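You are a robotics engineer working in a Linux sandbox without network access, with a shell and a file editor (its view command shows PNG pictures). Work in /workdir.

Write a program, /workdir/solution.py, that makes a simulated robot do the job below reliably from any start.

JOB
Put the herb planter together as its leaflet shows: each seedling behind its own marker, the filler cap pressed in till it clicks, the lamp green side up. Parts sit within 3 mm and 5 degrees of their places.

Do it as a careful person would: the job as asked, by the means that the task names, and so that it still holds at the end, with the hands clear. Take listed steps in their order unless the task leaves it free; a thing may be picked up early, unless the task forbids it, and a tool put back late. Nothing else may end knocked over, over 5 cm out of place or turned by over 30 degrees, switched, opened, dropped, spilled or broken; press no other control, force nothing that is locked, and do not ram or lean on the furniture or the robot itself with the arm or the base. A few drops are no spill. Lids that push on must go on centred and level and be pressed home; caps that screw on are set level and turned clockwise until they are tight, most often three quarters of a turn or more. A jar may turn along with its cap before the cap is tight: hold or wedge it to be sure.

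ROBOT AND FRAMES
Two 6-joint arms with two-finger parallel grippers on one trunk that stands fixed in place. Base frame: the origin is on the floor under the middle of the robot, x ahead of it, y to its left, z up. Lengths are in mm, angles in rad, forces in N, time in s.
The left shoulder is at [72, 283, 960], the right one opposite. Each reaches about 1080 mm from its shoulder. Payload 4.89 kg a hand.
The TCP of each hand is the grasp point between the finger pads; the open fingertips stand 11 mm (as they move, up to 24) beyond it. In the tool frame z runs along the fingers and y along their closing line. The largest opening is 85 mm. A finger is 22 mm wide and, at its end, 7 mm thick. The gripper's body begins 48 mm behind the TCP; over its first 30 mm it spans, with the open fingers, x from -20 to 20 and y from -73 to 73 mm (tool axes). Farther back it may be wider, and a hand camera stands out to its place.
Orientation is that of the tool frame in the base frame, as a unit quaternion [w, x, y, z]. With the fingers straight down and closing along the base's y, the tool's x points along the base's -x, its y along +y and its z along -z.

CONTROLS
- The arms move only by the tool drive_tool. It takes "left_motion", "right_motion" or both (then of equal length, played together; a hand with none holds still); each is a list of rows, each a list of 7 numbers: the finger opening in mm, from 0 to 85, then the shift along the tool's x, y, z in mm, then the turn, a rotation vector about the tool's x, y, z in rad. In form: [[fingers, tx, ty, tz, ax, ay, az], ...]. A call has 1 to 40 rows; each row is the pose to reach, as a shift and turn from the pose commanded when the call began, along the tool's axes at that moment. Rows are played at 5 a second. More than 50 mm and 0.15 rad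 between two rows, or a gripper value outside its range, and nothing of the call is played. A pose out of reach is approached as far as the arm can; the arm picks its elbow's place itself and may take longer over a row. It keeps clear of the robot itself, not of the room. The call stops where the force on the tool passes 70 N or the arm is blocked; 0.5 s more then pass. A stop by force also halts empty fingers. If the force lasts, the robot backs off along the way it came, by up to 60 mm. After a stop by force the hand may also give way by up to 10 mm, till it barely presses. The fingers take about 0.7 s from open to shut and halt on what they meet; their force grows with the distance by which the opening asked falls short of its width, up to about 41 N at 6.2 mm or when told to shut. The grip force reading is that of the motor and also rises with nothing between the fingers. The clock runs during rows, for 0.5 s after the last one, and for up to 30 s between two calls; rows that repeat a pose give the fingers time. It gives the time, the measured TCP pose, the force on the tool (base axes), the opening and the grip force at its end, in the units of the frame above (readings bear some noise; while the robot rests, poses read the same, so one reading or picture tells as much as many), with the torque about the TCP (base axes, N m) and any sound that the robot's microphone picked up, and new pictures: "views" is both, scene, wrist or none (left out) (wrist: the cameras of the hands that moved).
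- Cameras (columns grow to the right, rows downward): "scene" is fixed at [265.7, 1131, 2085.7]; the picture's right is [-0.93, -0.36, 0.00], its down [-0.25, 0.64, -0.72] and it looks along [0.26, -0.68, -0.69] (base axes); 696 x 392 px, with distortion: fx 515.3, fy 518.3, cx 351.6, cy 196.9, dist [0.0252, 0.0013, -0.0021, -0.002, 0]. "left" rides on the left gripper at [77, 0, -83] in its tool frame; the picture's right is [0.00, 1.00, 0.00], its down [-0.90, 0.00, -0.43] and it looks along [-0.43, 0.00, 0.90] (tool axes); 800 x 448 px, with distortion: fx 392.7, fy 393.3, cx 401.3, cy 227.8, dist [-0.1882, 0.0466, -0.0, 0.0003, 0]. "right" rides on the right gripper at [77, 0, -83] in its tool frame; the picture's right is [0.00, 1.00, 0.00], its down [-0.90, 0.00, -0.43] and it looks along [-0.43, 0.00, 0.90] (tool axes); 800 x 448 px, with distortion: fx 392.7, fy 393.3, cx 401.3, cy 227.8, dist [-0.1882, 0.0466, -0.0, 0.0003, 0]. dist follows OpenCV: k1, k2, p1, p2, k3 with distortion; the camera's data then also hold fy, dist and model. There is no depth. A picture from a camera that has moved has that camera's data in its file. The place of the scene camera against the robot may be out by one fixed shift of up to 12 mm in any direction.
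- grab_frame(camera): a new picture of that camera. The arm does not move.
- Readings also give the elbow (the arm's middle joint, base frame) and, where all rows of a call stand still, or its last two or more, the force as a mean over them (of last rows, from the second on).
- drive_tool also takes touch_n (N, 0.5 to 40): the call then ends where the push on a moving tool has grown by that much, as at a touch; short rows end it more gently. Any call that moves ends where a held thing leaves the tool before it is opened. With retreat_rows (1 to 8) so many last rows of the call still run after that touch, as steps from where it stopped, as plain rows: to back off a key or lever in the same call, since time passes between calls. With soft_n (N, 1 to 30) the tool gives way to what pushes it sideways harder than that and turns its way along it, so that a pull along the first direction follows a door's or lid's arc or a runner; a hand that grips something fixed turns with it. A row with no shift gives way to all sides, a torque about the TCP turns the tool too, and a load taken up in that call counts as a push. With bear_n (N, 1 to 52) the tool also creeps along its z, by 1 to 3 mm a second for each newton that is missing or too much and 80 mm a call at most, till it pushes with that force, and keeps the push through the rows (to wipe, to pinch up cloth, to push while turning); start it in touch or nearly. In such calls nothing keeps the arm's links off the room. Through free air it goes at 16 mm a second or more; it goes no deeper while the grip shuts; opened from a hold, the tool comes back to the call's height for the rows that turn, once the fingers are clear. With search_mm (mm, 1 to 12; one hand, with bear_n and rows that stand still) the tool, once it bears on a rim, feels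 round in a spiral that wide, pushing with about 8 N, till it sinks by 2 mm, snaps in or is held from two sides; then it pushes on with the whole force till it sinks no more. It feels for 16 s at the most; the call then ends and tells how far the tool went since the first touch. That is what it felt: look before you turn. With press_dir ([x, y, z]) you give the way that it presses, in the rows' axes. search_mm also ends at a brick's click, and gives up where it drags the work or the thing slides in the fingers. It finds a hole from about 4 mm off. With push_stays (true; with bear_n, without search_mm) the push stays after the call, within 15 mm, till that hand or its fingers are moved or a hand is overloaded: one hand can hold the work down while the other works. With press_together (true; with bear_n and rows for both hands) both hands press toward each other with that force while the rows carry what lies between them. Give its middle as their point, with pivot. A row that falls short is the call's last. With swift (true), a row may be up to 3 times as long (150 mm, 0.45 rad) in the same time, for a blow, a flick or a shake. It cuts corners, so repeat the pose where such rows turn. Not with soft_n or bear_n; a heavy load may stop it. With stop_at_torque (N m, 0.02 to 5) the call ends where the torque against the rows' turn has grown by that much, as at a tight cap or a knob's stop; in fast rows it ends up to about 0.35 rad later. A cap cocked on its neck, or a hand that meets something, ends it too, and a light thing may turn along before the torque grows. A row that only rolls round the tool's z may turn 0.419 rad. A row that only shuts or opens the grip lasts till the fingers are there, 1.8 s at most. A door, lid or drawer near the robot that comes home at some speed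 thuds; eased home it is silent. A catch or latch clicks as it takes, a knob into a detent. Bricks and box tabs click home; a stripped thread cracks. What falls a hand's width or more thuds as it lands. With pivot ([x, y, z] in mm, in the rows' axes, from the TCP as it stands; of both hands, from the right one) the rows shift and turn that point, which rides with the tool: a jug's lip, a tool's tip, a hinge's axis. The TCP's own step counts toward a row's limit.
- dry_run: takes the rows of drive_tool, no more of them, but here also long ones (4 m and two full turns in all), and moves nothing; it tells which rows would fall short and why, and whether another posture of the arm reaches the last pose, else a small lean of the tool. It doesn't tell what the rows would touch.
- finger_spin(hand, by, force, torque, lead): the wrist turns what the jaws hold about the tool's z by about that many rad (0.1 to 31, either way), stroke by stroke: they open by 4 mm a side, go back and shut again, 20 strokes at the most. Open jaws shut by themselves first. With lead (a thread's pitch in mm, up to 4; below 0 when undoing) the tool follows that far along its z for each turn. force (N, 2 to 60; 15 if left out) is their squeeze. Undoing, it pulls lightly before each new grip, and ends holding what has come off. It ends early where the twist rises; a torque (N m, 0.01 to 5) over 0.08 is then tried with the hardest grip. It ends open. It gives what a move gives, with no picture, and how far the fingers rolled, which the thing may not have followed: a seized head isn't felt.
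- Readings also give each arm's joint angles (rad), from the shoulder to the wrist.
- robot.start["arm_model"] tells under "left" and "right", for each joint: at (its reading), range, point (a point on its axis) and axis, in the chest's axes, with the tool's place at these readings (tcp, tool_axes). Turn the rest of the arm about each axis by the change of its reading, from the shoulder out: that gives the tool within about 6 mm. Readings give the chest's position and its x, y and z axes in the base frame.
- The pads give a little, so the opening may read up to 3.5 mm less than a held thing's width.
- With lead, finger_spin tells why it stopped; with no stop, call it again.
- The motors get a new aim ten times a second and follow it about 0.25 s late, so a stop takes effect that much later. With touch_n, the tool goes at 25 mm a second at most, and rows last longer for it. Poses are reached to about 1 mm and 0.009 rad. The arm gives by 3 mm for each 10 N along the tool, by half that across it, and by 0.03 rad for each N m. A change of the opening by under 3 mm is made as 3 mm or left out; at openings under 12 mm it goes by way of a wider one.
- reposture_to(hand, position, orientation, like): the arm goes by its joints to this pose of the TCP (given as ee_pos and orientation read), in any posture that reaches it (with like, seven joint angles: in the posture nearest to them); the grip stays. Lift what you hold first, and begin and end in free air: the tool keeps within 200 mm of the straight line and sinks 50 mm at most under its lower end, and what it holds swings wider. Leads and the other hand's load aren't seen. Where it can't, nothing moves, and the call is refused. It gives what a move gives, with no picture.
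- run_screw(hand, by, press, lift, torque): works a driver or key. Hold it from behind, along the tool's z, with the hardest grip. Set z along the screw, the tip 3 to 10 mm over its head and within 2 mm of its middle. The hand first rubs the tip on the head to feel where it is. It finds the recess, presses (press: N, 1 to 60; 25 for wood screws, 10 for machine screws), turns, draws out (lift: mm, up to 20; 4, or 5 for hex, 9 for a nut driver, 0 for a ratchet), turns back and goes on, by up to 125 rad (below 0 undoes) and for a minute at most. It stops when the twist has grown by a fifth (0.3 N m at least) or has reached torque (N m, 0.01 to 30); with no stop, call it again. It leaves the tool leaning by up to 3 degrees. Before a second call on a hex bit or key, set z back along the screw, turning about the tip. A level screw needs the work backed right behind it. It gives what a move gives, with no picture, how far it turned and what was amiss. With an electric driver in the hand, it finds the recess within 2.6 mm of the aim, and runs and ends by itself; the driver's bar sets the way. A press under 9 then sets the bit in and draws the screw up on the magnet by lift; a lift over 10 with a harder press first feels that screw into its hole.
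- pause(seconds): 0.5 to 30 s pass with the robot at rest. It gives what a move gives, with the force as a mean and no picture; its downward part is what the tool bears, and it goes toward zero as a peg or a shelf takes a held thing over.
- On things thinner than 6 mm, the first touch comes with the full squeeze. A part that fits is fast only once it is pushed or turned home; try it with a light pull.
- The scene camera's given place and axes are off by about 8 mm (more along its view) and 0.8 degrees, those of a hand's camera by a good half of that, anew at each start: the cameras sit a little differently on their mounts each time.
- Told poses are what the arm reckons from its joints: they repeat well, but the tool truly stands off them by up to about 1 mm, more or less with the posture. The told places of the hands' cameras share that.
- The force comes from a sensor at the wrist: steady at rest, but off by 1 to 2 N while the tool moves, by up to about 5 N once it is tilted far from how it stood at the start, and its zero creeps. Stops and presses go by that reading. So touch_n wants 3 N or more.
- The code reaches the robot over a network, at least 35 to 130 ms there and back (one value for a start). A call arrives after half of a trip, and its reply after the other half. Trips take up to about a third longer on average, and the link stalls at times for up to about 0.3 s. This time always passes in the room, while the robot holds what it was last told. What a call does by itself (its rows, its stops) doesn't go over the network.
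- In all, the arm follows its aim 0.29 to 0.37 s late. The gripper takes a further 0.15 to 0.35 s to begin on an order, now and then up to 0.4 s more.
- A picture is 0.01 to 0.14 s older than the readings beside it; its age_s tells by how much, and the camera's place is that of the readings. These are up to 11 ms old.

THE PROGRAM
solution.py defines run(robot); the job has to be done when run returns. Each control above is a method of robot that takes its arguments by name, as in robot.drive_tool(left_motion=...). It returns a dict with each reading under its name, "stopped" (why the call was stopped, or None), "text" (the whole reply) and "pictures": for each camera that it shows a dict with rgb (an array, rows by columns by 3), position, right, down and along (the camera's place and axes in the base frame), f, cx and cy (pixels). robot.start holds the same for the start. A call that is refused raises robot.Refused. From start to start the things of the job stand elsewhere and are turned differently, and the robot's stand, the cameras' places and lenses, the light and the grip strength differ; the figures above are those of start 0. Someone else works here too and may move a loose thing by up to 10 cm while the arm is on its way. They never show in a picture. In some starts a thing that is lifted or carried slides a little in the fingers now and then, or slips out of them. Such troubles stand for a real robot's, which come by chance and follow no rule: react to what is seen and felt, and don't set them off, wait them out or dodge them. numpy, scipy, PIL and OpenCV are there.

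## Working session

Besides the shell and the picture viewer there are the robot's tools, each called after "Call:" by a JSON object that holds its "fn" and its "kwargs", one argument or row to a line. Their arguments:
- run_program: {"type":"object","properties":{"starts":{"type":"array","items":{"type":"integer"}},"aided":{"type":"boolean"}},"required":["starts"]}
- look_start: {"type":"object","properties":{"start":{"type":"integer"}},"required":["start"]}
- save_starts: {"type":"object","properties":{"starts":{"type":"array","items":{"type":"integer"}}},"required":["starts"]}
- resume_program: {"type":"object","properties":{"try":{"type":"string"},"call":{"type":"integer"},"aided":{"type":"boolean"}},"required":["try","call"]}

Start 0 reads:
time_s: 0.0
left_ee_pos: [684.2, 340.3, 1060.2]
left_orientation: [0.0, 0.0, 1.0, 0.0]
left_contact_force: [0.2, 0.2, 0.0]
left_ft_torque: [-0.03, 0.03, 0.0]
left_grip_width: 85.1
left_finger_force: 0.0
left_joint angles: [-0.087, 0.305, 0.0, 1.428, 1.733, 1.571, -0.087]
left_elbow: [187.9, 424.1, 1364.9]
right_ee_pos: [531.2, -178.1, 1095.8]
right_orientation: [0.0, 0.0, 1.0, 0.001]
right_contact_force: [0.0, 0.0, -0.1]
right_ft_torque: [0.01, 0.0, 0.0]
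right_grip_width: 85.1
right_finger_force: 0.0
right_joint angles: [0.218, 0.054, 0.0, 1.635, 1.689, 1.569, 0.218]
right_elbow: [81.1, -408.1, 1384.1]
chest position: [-0.1, 0.1, 959.9]
chest axes: [[1.0, 0.0, 0.0], [0.0, 1.0, 0.0], [0.0, 0.0, 1.0]]
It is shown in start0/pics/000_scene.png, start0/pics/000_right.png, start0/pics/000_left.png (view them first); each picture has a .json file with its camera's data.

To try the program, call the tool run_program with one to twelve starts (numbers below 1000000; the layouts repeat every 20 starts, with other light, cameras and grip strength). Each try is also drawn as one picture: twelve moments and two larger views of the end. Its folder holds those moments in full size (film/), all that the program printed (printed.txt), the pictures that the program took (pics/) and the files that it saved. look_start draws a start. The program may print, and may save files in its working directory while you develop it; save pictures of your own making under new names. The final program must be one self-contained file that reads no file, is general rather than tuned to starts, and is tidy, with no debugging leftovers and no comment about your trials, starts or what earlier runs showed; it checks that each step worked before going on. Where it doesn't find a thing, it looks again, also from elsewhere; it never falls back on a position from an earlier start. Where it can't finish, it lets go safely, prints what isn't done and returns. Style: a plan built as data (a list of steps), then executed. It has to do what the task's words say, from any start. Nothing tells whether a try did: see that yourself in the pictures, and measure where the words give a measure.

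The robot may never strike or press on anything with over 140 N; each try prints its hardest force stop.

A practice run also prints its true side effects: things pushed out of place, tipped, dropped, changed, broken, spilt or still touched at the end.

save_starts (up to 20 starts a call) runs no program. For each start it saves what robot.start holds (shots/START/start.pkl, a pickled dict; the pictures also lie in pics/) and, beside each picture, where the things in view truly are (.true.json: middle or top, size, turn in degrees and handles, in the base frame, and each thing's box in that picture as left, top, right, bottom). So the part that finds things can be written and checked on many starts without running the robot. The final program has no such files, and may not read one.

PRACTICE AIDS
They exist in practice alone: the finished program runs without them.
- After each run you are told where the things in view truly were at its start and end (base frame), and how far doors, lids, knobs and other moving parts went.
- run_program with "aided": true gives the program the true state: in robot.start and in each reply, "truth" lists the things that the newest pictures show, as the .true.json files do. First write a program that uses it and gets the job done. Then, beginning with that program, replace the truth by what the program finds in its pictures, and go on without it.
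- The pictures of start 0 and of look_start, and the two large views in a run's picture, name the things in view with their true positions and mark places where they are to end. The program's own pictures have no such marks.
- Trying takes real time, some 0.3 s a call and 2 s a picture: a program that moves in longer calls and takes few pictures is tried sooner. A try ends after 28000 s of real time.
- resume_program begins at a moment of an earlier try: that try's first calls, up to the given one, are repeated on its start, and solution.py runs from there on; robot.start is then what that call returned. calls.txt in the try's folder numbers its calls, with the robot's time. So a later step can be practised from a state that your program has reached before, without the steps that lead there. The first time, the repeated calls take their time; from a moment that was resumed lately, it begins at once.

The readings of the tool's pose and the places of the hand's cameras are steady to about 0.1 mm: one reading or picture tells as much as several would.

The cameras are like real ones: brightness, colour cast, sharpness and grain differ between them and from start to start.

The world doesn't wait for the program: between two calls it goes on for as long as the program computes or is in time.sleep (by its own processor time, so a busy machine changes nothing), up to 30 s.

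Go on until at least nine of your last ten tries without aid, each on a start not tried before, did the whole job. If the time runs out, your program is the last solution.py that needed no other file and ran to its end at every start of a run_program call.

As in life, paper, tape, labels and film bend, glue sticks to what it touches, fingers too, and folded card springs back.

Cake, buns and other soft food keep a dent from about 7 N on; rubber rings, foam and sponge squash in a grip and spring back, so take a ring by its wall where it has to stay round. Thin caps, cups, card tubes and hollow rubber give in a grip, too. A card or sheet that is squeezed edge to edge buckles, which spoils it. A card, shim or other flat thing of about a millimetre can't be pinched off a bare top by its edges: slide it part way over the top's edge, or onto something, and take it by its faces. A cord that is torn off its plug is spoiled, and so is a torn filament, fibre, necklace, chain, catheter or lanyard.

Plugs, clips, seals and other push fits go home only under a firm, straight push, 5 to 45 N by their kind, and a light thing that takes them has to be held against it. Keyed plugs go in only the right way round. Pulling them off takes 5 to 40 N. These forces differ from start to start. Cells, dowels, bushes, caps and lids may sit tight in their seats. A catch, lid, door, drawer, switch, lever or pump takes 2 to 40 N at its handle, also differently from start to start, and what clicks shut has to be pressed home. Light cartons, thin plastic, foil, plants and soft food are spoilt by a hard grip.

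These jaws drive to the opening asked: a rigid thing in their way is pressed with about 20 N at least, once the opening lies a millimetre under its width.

```bash
cd /workdir; ls -laR . | head -60; cat start0/pics/*.json; nproc; free -g; python3 -V; pip list 2>/dev/null
```

```text
.:
total 16
drwxr-xr-x  4 agent agent 4096 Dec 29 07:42 .
drwxr-xr-x 22 root  root  4096 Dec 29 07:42 ..
drwxr-xr-x  2 agent agent 4096 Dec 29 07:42 pics
drwxr-xr-x  3 agent agent 4096 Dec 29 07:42 start0

./pics:
total 8
drwxr-xr-x 2 agent agent 4096 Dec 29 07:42 .
drwxr-xr-x 4 agent agent 4096 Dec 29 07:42 ..

./start0:
total 12
drwxr-xr-x 3 agent agent 4096 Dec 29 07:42 .
drwxr-xr-x 4 agent agent 4096 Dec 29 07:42 ..
drwxr-xr-x 2 agent agent 4096 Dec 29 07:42 pics

./start0/pics:
total 1388
drwxr-xr-x 2 agent agent   4096 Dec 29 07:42 .
drwxr-xr-x 3 agent agent   4096 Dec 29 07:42 ..
-rw-r--r-- 1 agent agent    271 Jan  1  1970 000_left.json
-rw-r--r-- 1 agent agent 459325 Jan  1  1970 000_left.png
-rw-r--r-- 1 agent agent    270 Jan  1  1970 000_right.json
-rw-r--r-- 1 agent agent 514879 Jan  1  1970 000_right.png
-rw-r--r-- 1 agent agent    274 Jan  1  1970 000_scene.json
-rw-r--r-- 1 agent agent 417890 Jan  1  1970 000_scene.png
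{"position": [606.9, 340.1, 1142.8], "right": [-0.0005, 1.0, -0.0006], "down": [0.9027, 0.0007, 0.4302], "along": [0.4302, -0.0004, -0.9027], "f": 392.7, "cx": 401.3, "cy": 227.8, "fy": 393.3, "dist": [-0.1882, 0.0466, -0.0, 0.0003, 0], "model": "radial", "age_s": 0.028}{"position": [454.7, -178.4, 1178.9], "right": [0.0005, 1.0, 0.0011], "down": [0.9027, -0.0009, 0.4302], "along": [0.4302, 0.0008, -0.9027], "f": 392.7, "cx": 401.3, "cy": 227.8, "fy": 393.3, "dist": [-0.1882, 0.0466, -0.0, 0.0003, 0], "model": "radial", "age_s": 0.023}{"position": [265.7, 1131.0, 2085.7], "right": [-0.9341, -0.357, 0.0], "down": [-0.2465, 0.6449, -0.7234], "along": [0.2583, -0.6757, -0.6904], "f": 515.3, "cx": 351.6, "cy": 196.9, "fy": 518.3, "dist": [0.0252, 0.0013, -0.0021, -0.002, 0], "model": "radial", "age_s": 0.04}2
               total        used        free      shared  buff/cache   available
Mem:               3           0           3           0           0           3
Swap:              0           0           0
Python 3.13.15
```

View /workdir/start0/pics/000_scene.png

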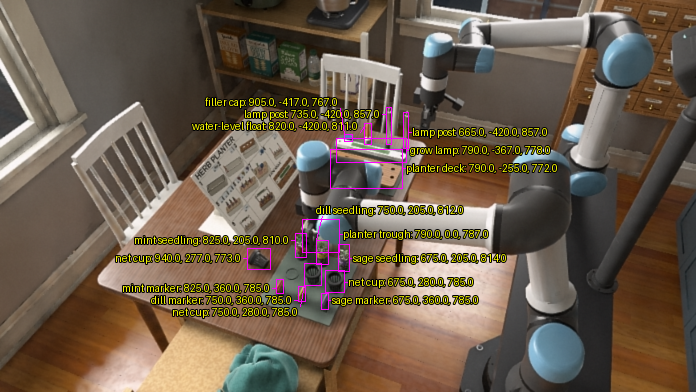

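View /workdir/start0/pics/000_right.png

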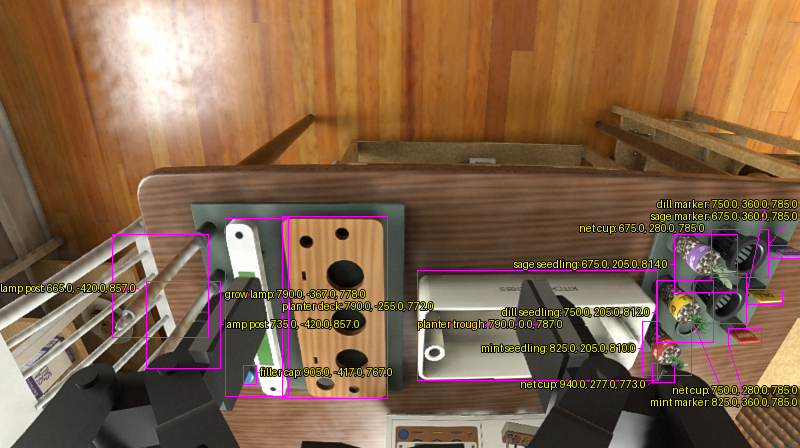

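View /workdir/start0/pics/000_left.png

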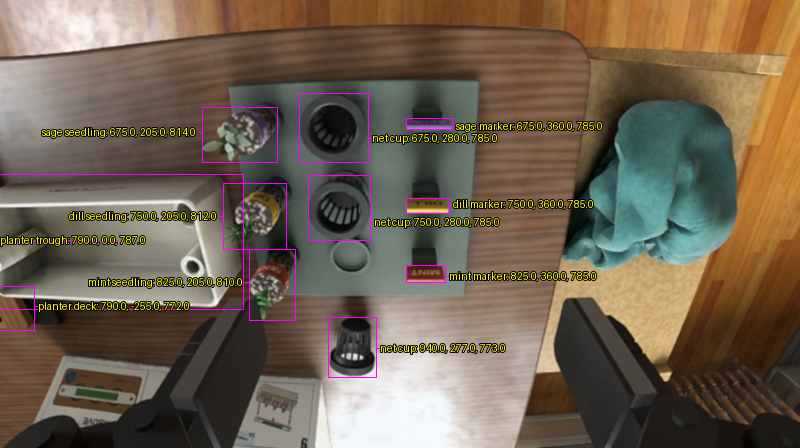

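Call:
{"fn": "save_starts", "kwargs": {
  "starts": [0,1,2,3,4,5,6,7,8,9,10,11,12,13,14,15,16,17,18,19]
}}

```text
shots/0: start.pkl, pics/000_scene.true.json, pics/000_right.true.json, pics/000_left.true.json
shots/1: start.pkl, pics/000_scene.true.json, pics/000_right.true.json, pics/000_left.true.json
shots/2: start.pkl, pics/000_scene.true.json, pics/000_right.true.json, pics/000_left.true.json
shots/3: start.pkl, pics/000_scene.true.json, pics/000_right.true.json, pics/000_left.true.json
shots/4: start.pkl, pics/000_scene.true.json, pics/000_right.true.json, pics/000_left.true.json
shots/5: start.pkl, pics/000_scene.true.json, pics/000_right.true.json, pics/000_left.true.json
shots/6: start.pkl, pics/000_scene.true.json, pics/000_right.true.json, pics/000_left.true.json
shots/7: start.pkl, pics/000_scene.true.json, pics/000_right.true.json, pics/000_left.true.json
shots/8: start.pkl, pics/000_scene.true.json, pics/000_right.true.json, pics/000_left.true.json
shots/9: start.pkl, pics/000_scene.true.json, pics/000_right.true.json, pics/000_left.true.json
shots/10: start.pkl, pics/000_scene.true.json, pics/000_right.true.json, pics/000_left.true.json
shots/11: start.pkl, pics/000_scene.true.json, pics/000_right.true.json, pics/000_left.true.json
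shots/12: start.pkl, pics/000_scene.true.json, pics/000_right.true.json, pics/000_left.true.json
shots/13: start.pkl, pics/000_scene.true.json, pics/000_right.true.json, pics/000_left.true.json
shots/14: start.pkl, pics/000_scene.true.json, pics/000_right.true.json, pics/000_left.true.json
shots/15: start.pkl, pics/000_scene.true.json, pics/000_right.true.json, pics/000_left.true.json
shots/16: start.pkl, pics/000_scene.true.json, pics/000_right.true.json, pics/000_left.true.json
shots/17: start.pkl, pics/000_scene.true.json, pics/000_right.true.json, pics/000_left.true.json
shots/18: start.pkl, pics/000_scene.true.json, pics/000_right.true.json, pics/000_left.true.json
shots/19: start.pkl, pics/000_scene.true.json, pics/000_right.true.json, pics/000_left.true.json
```

```bash
cd /workdir; ls -R shots | head -30; python3 -c "
import numpy, scipy, PIL, cv2; print(numpy.__version__, scipy.__version__, PIL.__version__, cv2.__version__)
"; python3 -c "import matplotlib; print(matplotlib.__version__)"
```

```text
shots:
0
1
10
11
12
13
14
15
16
17
18
19
2
3
4
5
6
7
8
9

shots/0:
pics
start.pkl

shots/0/pics:
000_left.json
000_left.png
000_left.true.json
2.3.5 1.16.1 12.3.0 4.12.0Traceback (most recent call last):
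  File "<string>", line 1, in <module>
    import matplotlib; print(matplotlib.__version__)
    ^^^^^^^^^^^^^^^^^
ModuleNotFoundError: No module named 'matplotlib'
```

```bash
cd /workdir; cat shots/0/pics/000_scene.true.json; echo; python3 -c "
import pickle
d=pickle.load(open('shots/0/start.pkl','rb'))
for k,v in d.items():
    if k=='pictures':
        for c,p in v.items(): print(c,{a:(b if a!='rgb' else b.shape) for a,b in p.items()})
    else: print(k,v)
"
```

```text
{"time_s": 0.0, "things": [{"name": "planter trough", "centre": [790.0, 0.0, 787.0], "size": [300.0, 120.0, 75.0], "yaw": -90.0, "tilt": 0, "foot_top_z": [750.0, 825.0], "box": [302, 219, 339, 252]}, {"name": "water-level float", "centre": [820.0, -420.0, 811.0], "size": [26.0, 26.0, 106.0], "yaw": -90.0, "tilt": 0, "foot_top_z": [758.0, 864.0], "box": [364, 123, 371, 144]}, {"name": "planter deck", "centre": [790.0, -255.0, 772.0], "size": [300.0, 120.0, 16.0], "yaw": 0.0, "tilt": 0, "foot_top_z": [764.0, 780.0], "box": [330, 149, 402, 188]}, {"name": "net cup", "centre": [675.0, 280.0, 785.0], "size": [56.0, 56.0, 55.0], "yaw": -90.0, "tilt": 0, "foot_top_z": [758.0, 813.0], "box": [325, 270, 344, 292]}, {"name": "sage seedling", "centre": [675.0, 205.0, 814.0], "size": [35.0, 35.0, 111.0], "yaw": -90.0, "tilt": 0, "foot_top_z": [758.0, 869.0], "box": [338, 244, 349, 271]}, {"name": "sage marker", "centre": [675.0, 360.0, 785.0], "size": [38.0, 4.0, 50.0], "yaw": -90.0, "tilt": 0, "foot_top_z": [760.0, 810.0], "box": [321, 293, 328, 309]}, {"name": "net cup", "centre": [750.0, 280.0, 785.0], "size": [56.0, 56.0, 55.0], "yaw": -90.0, "tilt": 0, "foot_top_z": [758.0, 813.0], "box": [304, 263, 321, 285]}, {"name": "dill seedling", "centre": [750.0, 205.0, 812.0], "size": [35.0, 35.0, 108.0], "yaw": -90.0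, "tilt": 0, "foot_top_z": [758.0, 866.0], "box": [316, 240, 328, 264]}, {"name": "dill marker", "centre": [750.0, 360.0, 785.0], "size": [38.0, 4.0, 50.0], "yaw": -90.0, "tilt": 0, "foot_top_z": [760.0, 810.0], "box": [298, 286, 305, 301]}, {"name": "net cup", "centre": [940.0, 277.0, 773.0], "size": [56.0, 56.0, 55.0], "yaw": 71.0, "tilt": 78, "foot_top_z": [729.0, 817.0], "box": [247, 248, 270, 269]}, {"name": "mint seedling", "centre": [825.0, 205.0, 810.0], "size": [35.0, 35.0, 104.0], "yaw": -90.0, "tilt": 0, "foot_top_z": [758.0, 862.0], "box": [295, 233, 306, 257]}, {"name": "mint marker", "centre": [825.0, 360.0, 785.0], "size": [38.0, 4.0, 50.0], "yaw": -90.0, "tilt": 0, "foot_top_z": [760.0, 810.0], "box": [276, 279, 283, 293]}, {"name": "lamp post", "centre": [665.0, -420.0, 857.0], "size": [14.0, 14.0, 199.0], "yaw": -90.0, "tilt": 0, "foot_top_z": [758.0, 957.0], "box": [403, 112, 408, 148]}, {"name": "lamp post", "centre": [735.0, -420.0, 857.0], "size": [14.0, 14.0, 199.0], "yaw": -90.0, "tilt": 0, "foot_top_z": [758.0, 957.0], "box": [386, 107, 391, 144]}, {"name": "grow lamp", "centre": [790.0, -367.0, 778.0], "size": [292.0, 36.0, 16.0], "yaw": 0.0, "tilt": 0, "foot_top_z": [770.0, 786.0], "box": [336, 138, 406, 162]}, {"name": "filler cap", "centre": [905.0, -417.0, 767.0], "size": [36.0, 36.0, 19.0], "yaw": 0.0, "tilt": 0, "foot_top_z": [758.0, 777.0], "box": [344, 134, 352, 141]}]}
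stopped None
text time_s: 0.0
left_ee_pos: [684.2, 340.3, 1060.2]
left_orientation: [0.0, 0.0, 1.0, 0.0]
left_contact_force: [0.2, 0.2, 0.0]
left_ft_torque: [-0.03, 0.03, 0.0]
left_grip_width: 85.1
left_finger_force: 0.0
left_joint angles: [-0.087, 0.305, 0.0, 1.428, 1.733, 1.571, -0.087]
left_elbow: [187.9, 424.1, 1364.9]
right_ee_pos: [531.2, -178.1, 1095.8]
right_orientation: [0.0, 0.0, 1.0, 0.001]
right_contact_force: [0.0, 0.0, -0.1]
right_ft_torque: [0.01, 0.0, 0.0]
right_grip_width: 85.1
right_finger_force: 0.0
right_joint angles: [0.218, 0.054, 0.0, 1.635, 1.689, 1.569, 0.218]
right_elbow: [81.1, -408.1, 1384.1]
chest position: [-0.1, 0.1, 959.9]
chest axes: [[1.0, 0.0, 0.0], [0.0, 1.0, 0.0], [0.0, 0.0, 1.0]]
time_s 0.0
left_ee_pos [684.2, 340.3, 1060.2]
left_orientation [0.0, 0.0, 1.0, 0.0]
left_contact_force [0.2, 0.2, 0.0]
left_ft_torque [-0.03, 0.03, 0.0]
left_grip_width 85.1
left_finger_force 0.0
left_joint angles [-0.087, 0.305, 0.0, 1.428, 1.733, 1.571, -0.087]
left_elbow [187.9, 424.1, 1364.9]
right_ee_pos [531.2, -178.1, 1095.8]
right_orientation [0.0, 0.0, 1.0, 0.001]
right_contact_force [0.0, 0.0, -0.1]
right_ft_torque [0.01, 0.0, 0.0]
right_grip_width 85.1
right_finger_force 0.0
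right_joint angles [0.218, 0.054, 0.0, 1.635, 1.689, 1.569, 0.218]
right_elbow [81.1, -408.1, 1384.1]
chest position [-0.1, 0.1, 959.9]
chest axes [[1.0, 0.0, 0.0], [0.0, 1.0, 0.0], [0.0, 0.0, 1.0]]
scene {'position': array([ 265.7, 1131. , 2085.7]), 'right': array([-0.9341, -0.357 ,  0.    ]), 'down': array([-0.2465,  0.6449, -0.7234]), 'along': array([ 0.2583, -0.6757, -0.6904]), 'f': 515.3, 'cx': 351.6, 'cy': 196.9, 'fy': 518.3, 'dist': array([ 0.0252,  0.0013, -0.0021, -0.002 ,  0.    ]), 'model': 'radial', 'age_s': 0.04, 'rgb': (392, 696, 3)}
right {'position': array([ 454.7, -178.4, 1178.9]), 'right': array([5.0e-04, 1.0e+00, 1.1e-03]), 'down': array([ 9.027e-01, -9.000e-04,  4.302e-01]), 'along': array([ 4.302e-01,  8.000e-04, -9.027e-01]), 'f': 392.7, 'cx': 401.3, 'cy': 227.8, 'fy': 393.3, 'dist': array([-0.1882,  0.0466, -0.    ,  0.0003,  0.    ]), 'model': 'radial', 'age_s': 0.023, 'rgb': (448, 800, 3)}
left {'position': array([ 606.9,  340.1, 1142.8]), 'right': array([-5.e-04,  1.e+00, -6.e-04]), 'down': array([9.027e-01, 7.000e-04, 4.302e-01]), 'along': array([ 4.302e-01, -4.000e-04, -9.027e-01]), 'f': 392.7, 'cx': 401.3, 'cy': 227.8, 'fy': 393.3, 'dist': array([-0.1882,  0.0466, -0.    ,  0.0003,  0.    ]), 'model': 'radial', 'age_s': 0.028, 'rgb': (448, 800, 3)}
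arm_model {'left': {'at': [-0.08762, 0.30543, 0.00017, 1.42716, 1.73259, 1.57027, -0.08744], 'range': [[-2.96706, 2.96706], [-1.65806, 1.95477], [0.0, 0.0], [0.03491, 2.86234], [-1.15192, 4.76475], [-2.96706, 2.96706], [-3.05433, 3.05433]], 'point': [[60.0, 420.0, 0.0], [72.1, 282.5, 0.0], [72.1, 282.5, 0.0], [187.9, 424.2, 405.3], [573.3, 458.1, 342.2], [584.4, 331.6, 342.2], [684.0, 340.3, 242.2]], 'axis': [[0.0, 0.0, -1.0], [-0.0875, 0.9962, 0.0], [0.0, 0.0, 0.0], [-0.0875, 0.9962, 0.0], [0.0875, -0.9962, 0.0], [0.9962, 0.0875, 0.0001], [-0.0001, 0.0005, 1.0]], 'slides': [False, False, False, False, False, False, False], 'tcp': [684.1, 340.2, 100.2], 'tool_axes': [[-1.0, -0.0002, -0.0001], [-0.0002, 1.0, -0.0005], [0.0001, -0.0005, -1.0]]}, 'right': {'at': [0.21817, 0.0548, 0.0, 1.63537, 1.69035, 1.56992, 0.21852], 'range': [[-2.96706, 2.96706], [-1.65806, 1.95477], [0.0, 0.0], [0.03491, 2.86234], [-1.15192, 4.76475], [-2.96706, 2.96706], [-3.05433, 3.05433]], 'point': [[60.0, -420.0, 0.0], [30.1, -285.3, 0.0], [30.1, -285.3, 0.0], [81.2, -408.1, 424.4], [461.2, -323.9, 377.7], [433.7, -199.9, 377.7], [531.3, -178.1, 277.7]], 'axis': [[0.0, 0.0, 1.0], [-0.2165, 0.9763, 0.0], [0.0, 0.0, 0.0], [-0.2165, 0.9763, 0.0], [0.2165, -0.9763, 0.0], [-0.9763, -0.2165, -0.0002], [0.0, 0.001, -1.0]], 'slides': [False, False, False, False, False, False, False], 'tcp': [531.3, -178.0, 135.7], 'tool_axes': [[-1.0, 0.0002, 0.0], [0.0002, 1.0, 0.001], [0.0, 0.001, -1.0]]}}
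```

```bash
cd /workdir; mkdir -p v; python3 -c "
import cv2, numpy as np
for part in range(4):
  rows=[]
  for s in range(part*5,part*5+5):
    ims=[cv2.imread(f'shots/{s}/pics/000_{c}.png') for c in ('scene','right','left')]
    ims=[cv2.resize(i,(640,358),interpolation=cv2.INTER_AREA) for i in ims]
    r=np.hstack(ims); cv2.putText(r,str(s),(10,30),0,1,(0,255,255),2); rows.append(r)
  cv2.imwrite(f'v/starts{part}.jpg',np.vstack(rows))
"
```

```text
(no output)
```

View /workdir/v/starts0.jpg

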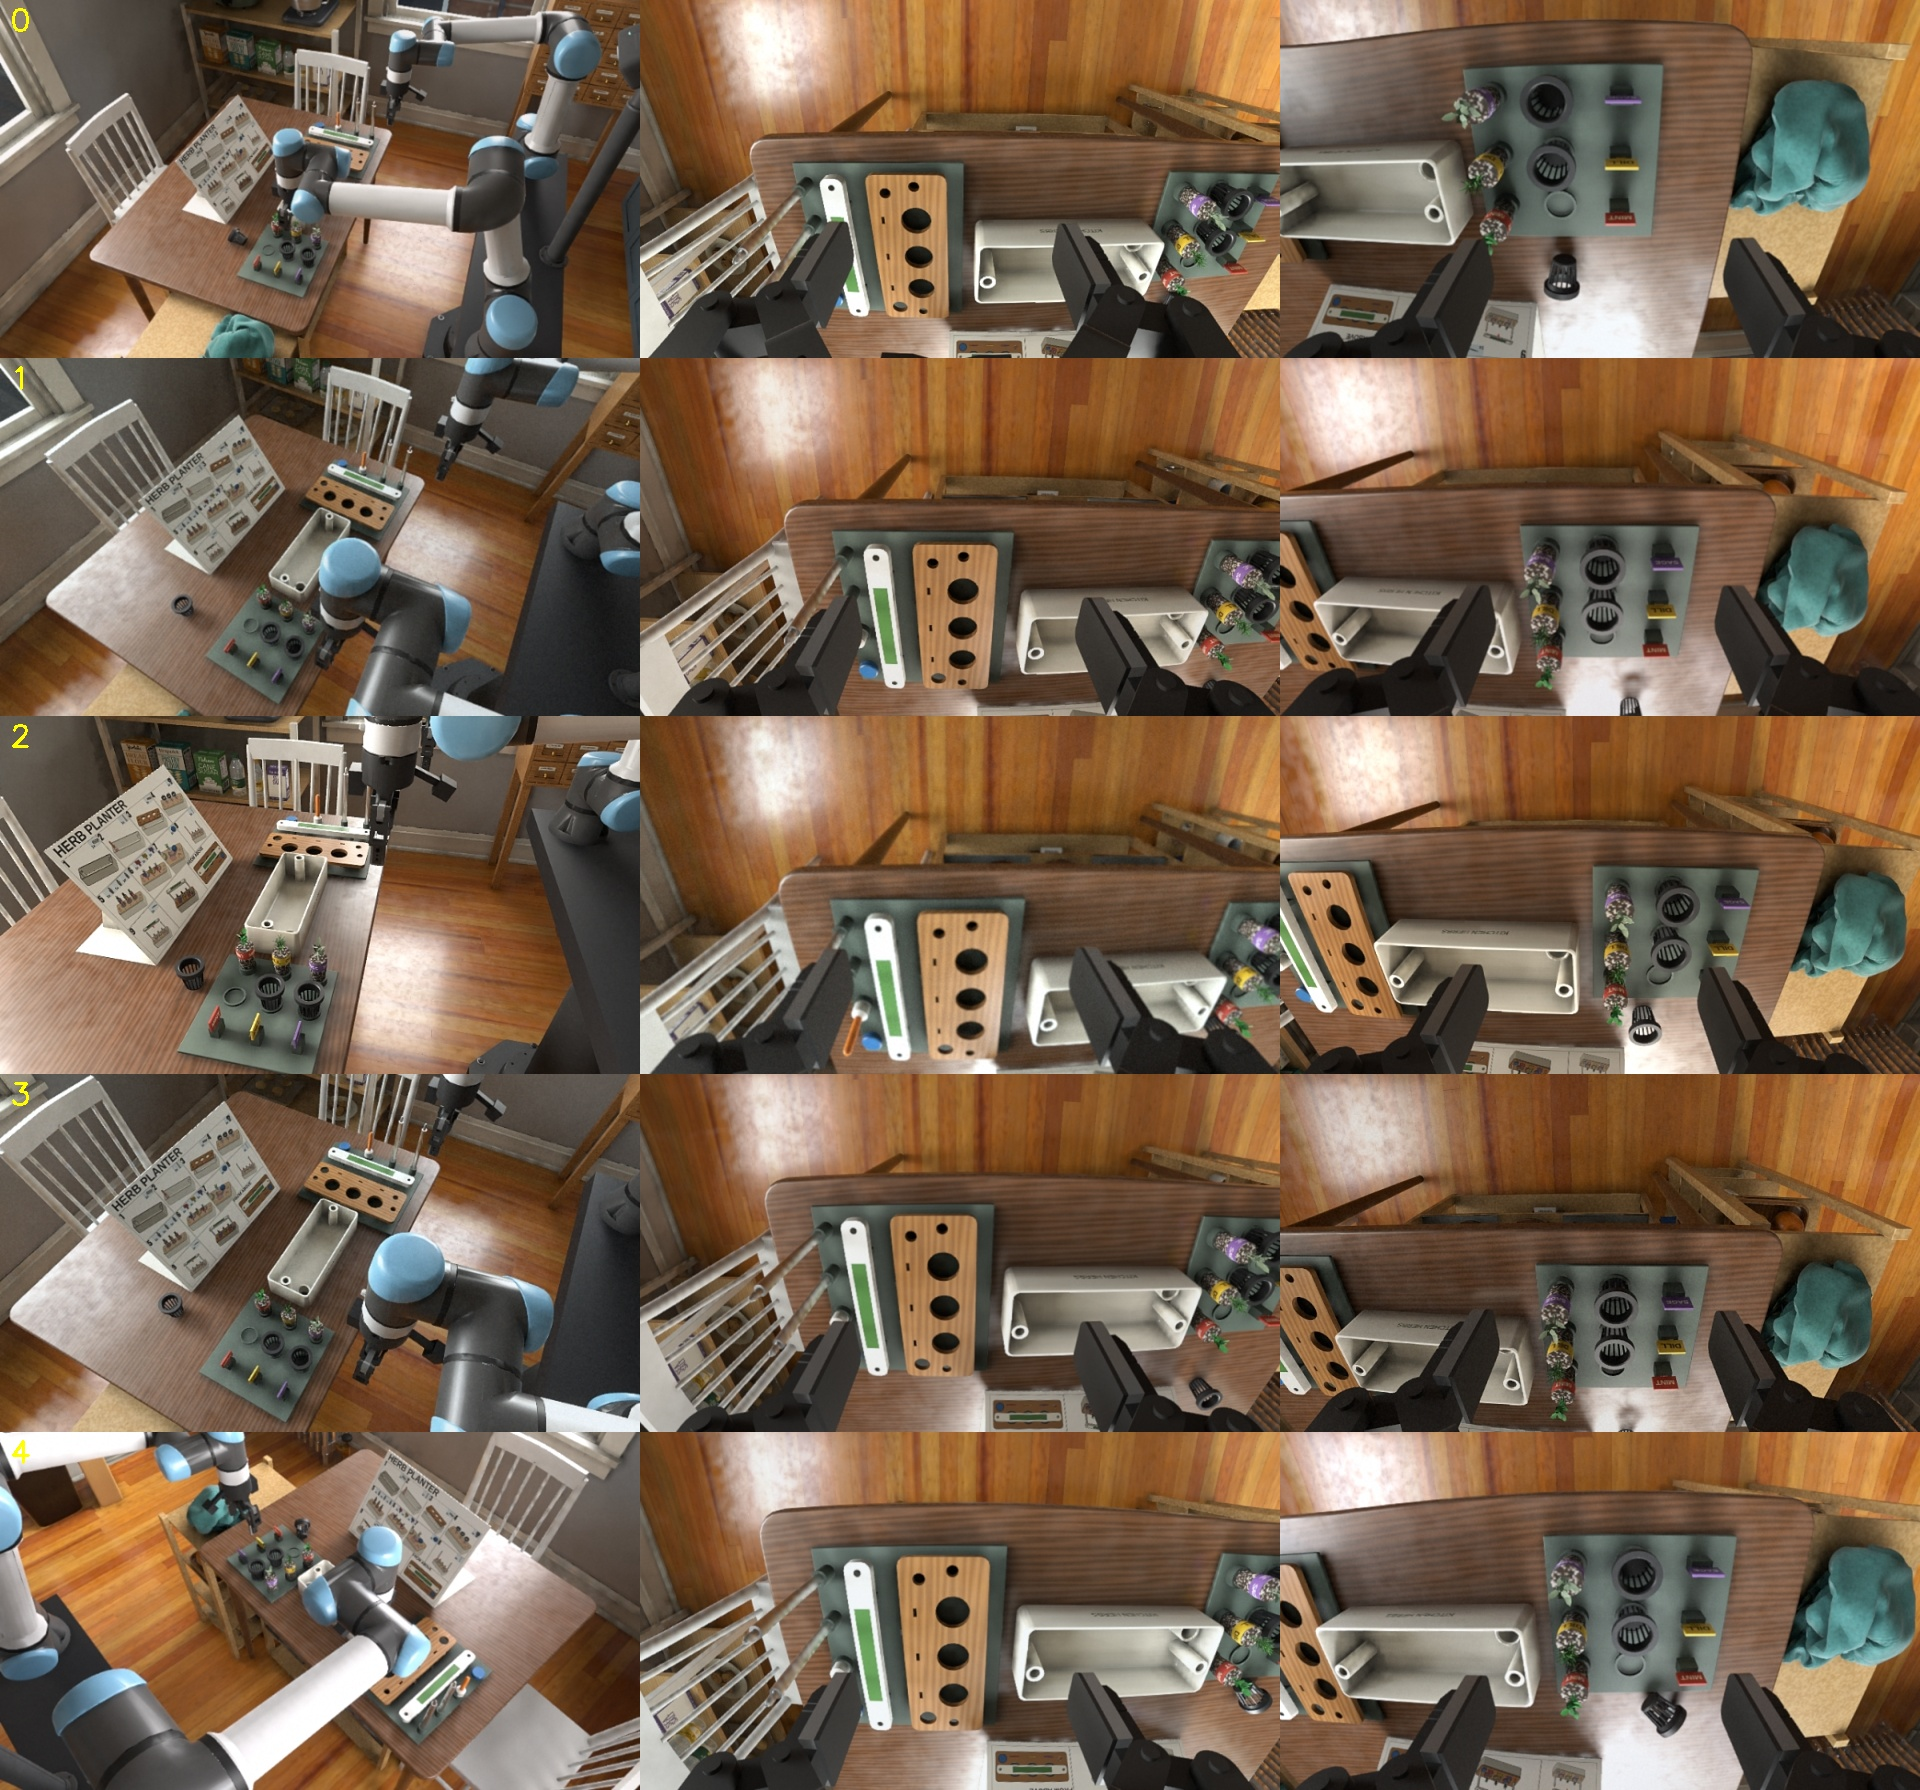

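```bash
cd /workdir; python3 -c "
import json,pickle
for s in range(20):
    T={}
    for c in ('scene','left','right'):
        for t in json.load(open(f'shots/{s}/pics/000_{c}.true.json'))['things']:
            T[(t['name'],tuple(t['centre']))]=t
    d=pickle.load(open(f'shots/{s}/start.pkl','rb'))
    print('---',s,d['left_ee_pos'],d['right_ee_pos'],d['chest position'])
    print('; '.join(f\"{t['name'].replace('seedling','sd').replace('marker','mk').replace('planter ','').replace('water-level ','')} {[int(x) for x in t['centre']]} y{int(t['yaw'])}\"+(f\" t{t['tilt']}\" if t['tilt'] else '') for k,t in sorted(T.items())).replace(', ',','))
"
```

```text
--- 0 [684.2, 340.3, 1060.2] [531.2, -178.1, 1095.8] [-0.1, 0.1, 959.9]
dill mk [750,360,785] y-90; dill sd [750,205,812] y-90; filler cap [905,-417,767] y0; grow lamp [790,-367,778] y0; lamp post [665,-420,857] y-90; lamp post [735,-420,857] y-90; mint mk [825,360,785] y-90; mint sd [825,205,810] y-90; net cup [675,280,785] y-90; net cup [750,280,785] y-90; net cup [940,277,773] y71 t78; deck [790,-255,772] y0; trough [790,0,787] y-90; sage mk [675,360,785] y-90; sage sd [675,205,814] y-90; float [820,-420,811] y-90
--- 1 [553.1, 328.6, 1054.0] [525.7, -192.8, 1088.4] [-0.1, -0.0, 960.1]
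dill mk [750,410,785] y-90; dill sd [750,255,812] y-90; filler cap [905,-367,767] y0; grow lamp [790,-317,778] y0; lamp post [665,-370,857] y-90; lamp post [735,-370,857] y-90; mint mk [825,410,785] y-90; mint sd [825,255,810] y-90; net cup [675,330,785] y-90; net cup [750,330,785] y-90; net cup [1014,385,777] y-29; deck [790,-205,772] y0; trough [790,50,787] y-90; sage mk [675,410,785] y-90; sage sd [675,255,814] y-90; float [820,-370,811] y-90
--- 2 [578.0, 227.6, 1079.5] [519.8, -208.9, 1053.7] [0.0, -0.1, 960.0]
dill mk [750,410,785] y-90; dill sd [750,255,812] y-90; filler cap [905,-367,767] y0; grow lamp [790,-317,778] y0; lamp post [665,-370,857] y-90; lamp post [735,-370,857] y-90; mint mk [825,410,785] y-90; mint sd [825,255,810] y-90; net cup [675,330,785] y-90; net cup [750,330,785] y-90; net cup [920,309,777] y-134; deck [790,-205,772] y0; trough [790,50,787] y-90; sage mk [675,410,785] y-90; sage sd [675,255,814] y-90; float [820,-370,811] y-90
--- 3 [524.3, 364.9, 1051.4] [588.7, -111.8, 1104.0] [-0.2, 0.1, 960.0]
dill mk [750,460,785] y-90; dill sd [750,305,812] y-90; filler cap [905,-317,767] y0; grow lamp [790,-267,778] y0; lamp post [665,-320,857] y-90; lamp post [735,-320,857] y-90; mint mk [825,460,785] y-90; mint sd [825,305,810] y-90; net cup [675,380,785] y-90; net cup [750,380,785] y-90; net cup [1029,410,777] y11; deck [790,-155,772] y0; trough [790,100,787] y-90; sage mk [675,460,785] y-90; sage sd [675,305,814] y-90; float [820,-320,811] y-90
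--- 4 [640.6, 195.7, 1059.7] [631.4, -281.3, 1082.0] [-0.1, 0.0, 960.1]
dill mk [750,310,785] y-90; dill sd [750,155,812] y-90; filler cap [919,-466,767] y0; grow lamp [804,-417,778] y0; lamp post [679,-470,857] y-90; lamp post [749,-470,857] y-90; mint mk [825,310,785] y-90; mint sd [825,155,810] y-90; net cup [675,230,785] y-90; net cup [750,230,785] y-90; net cup [907,280,773] y158 t77; deck [803,-305,772] y0; trough [790,-50,787] y-90; sage mk [675,310,785] y-90; sage sd [675,155,814] y-90; float [834,-470,811] y-90
--- 5 [653.6, 382.9, 1112.9] [535.7, -164.5, 1095.6] [0.0, 0.0, 959.9]
dill mk [746,515,785] y-89; dill sd [749,360,812] y-89; filler cap [905,-267,767] y0; grow lamp [790,-217,778] y0; lamp post [665,-270,857] y-90; lamp post [735,-270,857] y-90; mint mk [821,516,785] y-89; mint sd [824,361,810] y-89; net cup [673,433,785] y-89; net cup [748,435,785] y-89; net cup [963,281,777] y129; deck [790,-105,772] y0; trough [790,150,787] y-90; sage mk [671,513,785] y-89; sage sd [674,358,814] y-89; float [820,-270,811] y-90
--- 6 [508.7, 235.9, 1112.0] [619.8, -209.3, 1117.2] [0.1, 0.2, 960.0]
dill mk [750,360,785] y-90; dill sd [750,205,812] y-90; filler cap [905,-417,767] y0; grow lamp [790,-367,778] y0; lamp post [665,-420,857] y-90; lamp post [735,-420,857] y-90; mint mk [825,360,785] y-90; mint sd [825,205,810] y-90; net cup [675,280,785] y-90; net cup [750,280,785] y-90; net cup [825,280,785] y-90; deck [790,-255,772] y0; trough [790,0,787] y-90; sage mk [675,360,785] y-90; sage sd [675,205,814] y-90; float [820,-420,811] y-90
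--- 7 [595.1, 366.5, 1047.6] [526.2, -192.4, 1059.6] [0.0, 0.1, 960.0]
dill mk [750,410,785] y-90; dill sd [750,255,812] y-90; filler cap [905,-367,767] y0; grow lamp [790,-317,778] y0; lamp post [665,-370,857] y-90; lamp post [735,-370,857] y-90; mint mk [825,410,785] y-90; mint sd [825,255,810] y-90; net cup [675,330,785] y-90; net cup [750,330,785] y-90; net cup [872,502,777] y64; deck [790,-205,772] y0; trough [790,50,787] y-90; sage mk [675,410,785] y-90; sage sd [675,255,814] y-90; float [820,-370,811] y-90
--- 8 [633.1, 352.2, 1079.5] [538.7, -154.4, 1017.6] [0.1, 0.1, 960.1]
dill mk [750,410,785] y-90; dill sd [750,255,812] y-90; filler cap [905,-367,767] y0; grow lamp [790,-317,778] y0; lamp post [665,-370,857] y-90; lamp post [735,-370,857] y-90; mint mk [825,410,785] y-90; mint sd [825,255,810] y-90; net cup [675,330,785] y-90; net cup [750,330,785] y-90; net cup [926,327,773] y85 t78; deck [790,-205,772] y0; trough [790,50,787] y-90; sage mk [675,410,785] y-90; sage sd [675,255,814] y-90; float [820,-370,811] y-90
--- 9 [685.3, 387.9, 1067.7] [547.3, -119.0, 1060.9] [-0.0, 0.0, 959.9]
dill mk [750,460,785] y-90; dill sd [750,305,812] y-90; filler cap [905,-317,767] y0; grow lamp [790,-267,778] y0; lamp post [665,-320,857] y-90; lamp post [735,-320,857] y-90; mint mk [825,460,785] y-90; mint sd [825,305,810] y-90; net cup [675,380,785] y-90; net cup [750,380,785] y-90; net cup [995,450,777] y-159; deck [790,-155,772] y0; trough [790,100,787] y-90; sage mk [675,460,785] y-90; sage sd [675,305,814] y-90; float [820,-320,811] y-90
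--- 10 [647.6, 312.2, 1101.7] [576.6, -278.1, 1027.9] [-0.0, -0.1, 960.0]
dill mk [750,360,785] y-90; dill sd [750,205,812] y-90; filler cap [905,-417,767] y0; grow lamp [790,-367,778] y0; lamp post [665,-420,857] y-90; lamp post [735,-420,857] y-90; mint mk [825,360,785] y-90; mint sd [825,205,810] y-90; net cup [675,280,785] y-90; net cup [750,280,785] y-90; net cup [801,464,777] y-103; deck [790,-255,772] y0; trough [790,0,787] y-90; sage mk [675,360,785] y-90; sage sd [675,205,814] y-90; float [820,-420,811] y-90
--- 11 [618.2, 171.9, 1030.8] [627.8, -289.3, 1020.2] [-0.0, 0.0, 960.3]
dill mk [750,360,785] y-90; dill sd [750,205,812] y-90; filler cap [905,-417,767] y0; grow lamp [790,-367,778] y0; lamp post [665,-420,857] y-90; lamp post [735,-420,857] y-90; mint mk [825,360,785] y-90; mint sd [825,205,810] y-90; net cup [675,280,785] y-90; net cup [750,280,785] y-90; net cup [963,15,777] y135; deck [790,-255,772] y0; trough [790,0,787] y-90; sage mk [675,360,785] y-90; sage sd [675,205,814] y-90; float [820,-420,811] y-90
--- 12 [655.2, 304.6, 1039.8] [632.9, -275.7, 1014.3] [-0.0, 0.2, 959.9]
dill mk [750,310,785] y-90; dill sd [750,155,812] y-90; filler cap [905,-467,767] y0; grow lamp [790,-417,778] y0; lamp post [665,-470,857] y-90; lamp post [735,-470,857] y-90; mint mk [825,310,785] y-90; mint sd [825,155,810] y-90; net cup [675,230,785] y-90; net cup [750,230,785] y-90; net cup [773,415,777] y163; deck [790,-305,772] y0; trough [790,-50,787] y-90; sage mk [675,310,785] y-90; sage sd [675,155,814] y-90; float [820,-470,811] y-90
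--- 13 [626.0, 383.9, 1036.0] [534.8, -168.2, 1115.7] [0.1, -0.1, 959.8]
dill mk [750,410,785] y-90; dill sd [750,255,812] y-90; filler cap [905,-367,767] y0; grow lamp [790,-317,778] y0; lamp post [665,-370,857] y-90; lamp post [735,-370,857] y-90; mint mk [825,410,785] y-90; mint sd [825,255,810] y-90; net cup [675,330,785] y-90; net cup [750,330,785] y-90; net cup [796,515,777] y-116; deck [790,-205,772] y0; trough [790,50,787] y-90; sage mk [675,410,785] y-90; sage sd [675,255,814] y-90; float [820,-370,811] y-90
--- 14 [634.9, 313.6, 1087.7] [537.6, -156.2, 1114.3] [0.0, -0.1, 959.9]
dill mk [750,460,785] y-90; dill sd [750,305,812] y-90; filler cap [905,-317,767] y0; grow lamp [790,-267,778] y0; lamp post [665,-320,857] y-90; lamp post [735,-320,857] y-90; mint mk [825,460,785] y-90; mint sd [825,305,810] y-90; net cup [675,380,785] y-90; net cup [750,380,785] y-90; net cup [999,474,777] y74; deck [790,-155,772] y0; trough [790,100,787] y-90; sage mk [675,460,785] y-90; sage sd [675,305,814] y-90; float [820,-320,811] y-90
--- 15 [526.5, 192.4, 1045.3] [650.4, -350.7, 1058.4] [0.1, -0.2, 959.9]
dill mk [750,360,785] y-90; dill sd [750,205,812] y-90; filler cap [905,-417,767] y0; grow lamp [790,-367,778] y0; lamp post [665,-420,857] y-90; lamp post [735,-420,857] y-90; mint mk [825,360,785] y-90; mint sd [825,205,810] y-90; net cup [675,280,785] y-90; net cup [750,280,785] y-90; net cup [825,280,785] y-90; deck [790,-255,772] y0; trough [790,0,787] y-90; sage mk [675,360,785] y-90; sage sd [675,205,814] y-90; float [820,-420,811] y-90
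--- 16 [505.3, 243.7, 1076.0] [520.6, -207.6, 1070.9] [0.0, -0.0, 959.9]
dill mk [750,410,785] y-90; dill sd [750,255,812] y-90; filler cap [905,-367,767] y0; grow lamp [790,-317,778] y0; lamp post [665,-370,857] y-90; lamp post [735,-370,857] y-90; mint mk [825,410,785] y-90; mint sd [825,255,810] y-90; net cup [675,330,785] y-90; net cup [750,330,785] y-90; net cup [1019,383,777] y116; deck [790,-205,772] y0; trough [790,50,787] y-90; sage mk [675,410,785] y-90; sage sd [675,255,814] y-90; float [820,-370,811] y-90
--- 17 [637.5, 319.0, 1050.1] [533.1, -173.1, 1093.0] [0.0, 0.1, 959.9]
dill mk [750,460,785] y-90; dill sd [750,305,812] y-90; filler cap [905,-317,767] y0; grow lamp [790,-267,778] y0; lamp post [665,-320,857] y-90; lamp post [735,-320,857] y-90; mint mk [825,460,785] y-90; mint sd [825,305,810] y-90; net cup [675,380,785] y-90; net cup [750,380,785] y-90; net cup [870,370,785] y82; deck [790,-155,772] y0; trough [790,100,787] y-90; sage mk [675,460,785] y-90; sage sd [675,305,814] y-90; float [820,-320,811] y-90
--- 18 [546.5, 123.7, 1035.7] [647.6, -406.5, 1115.3] [0.0, -0.1, 959.9]
dill mk [751,312,785] y-92; dill sd [746,157,812] y-92; filler cap [905,-467,767] y0; grow lamp [790,-417,778] y0; lamp post [665,-470,857] y-90; lamp post [735,-470,857] y-90; mint mk [826,310,785] y-92; mint sd [821,155,810] y-92; net cup [673,234,785] y-92; net cup [748,232,785] y-92; net cup [975,-28,777] y152; deck [790,-305,772] y0; trough [790,-50,787] y-90; sage mk [676,314,785] y-92; sage sd [671,159,814] y-92; float [820,-470,811] y-90
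--- 19 [504.5, 244.9, 1060.2] [559.7, -219.0, 1059.9] [0.0, -0.1, 960.0]
dill mk [733,413,785] y-86; dill sd [743,259,812] y-86; filler cap [905,-367,767] y0; grow lamp [790,-317,778] y0; lamp post [665,-370,857] y-90; lamp post [735,-370,857] y-90; mint mk [808,418,785] y-86; mint sd [818,263,810] y-86; net cup [663,329,785] y-86; net cup [738,334,785] y-86; net cup [813,338,785] y-86; deck [790,-205,772] y0; trough [790,50,787] y-90; sage mk [658,409,785] y-86; sage sd [668,254,814] y-86; float [820,-370,811] y-90
```

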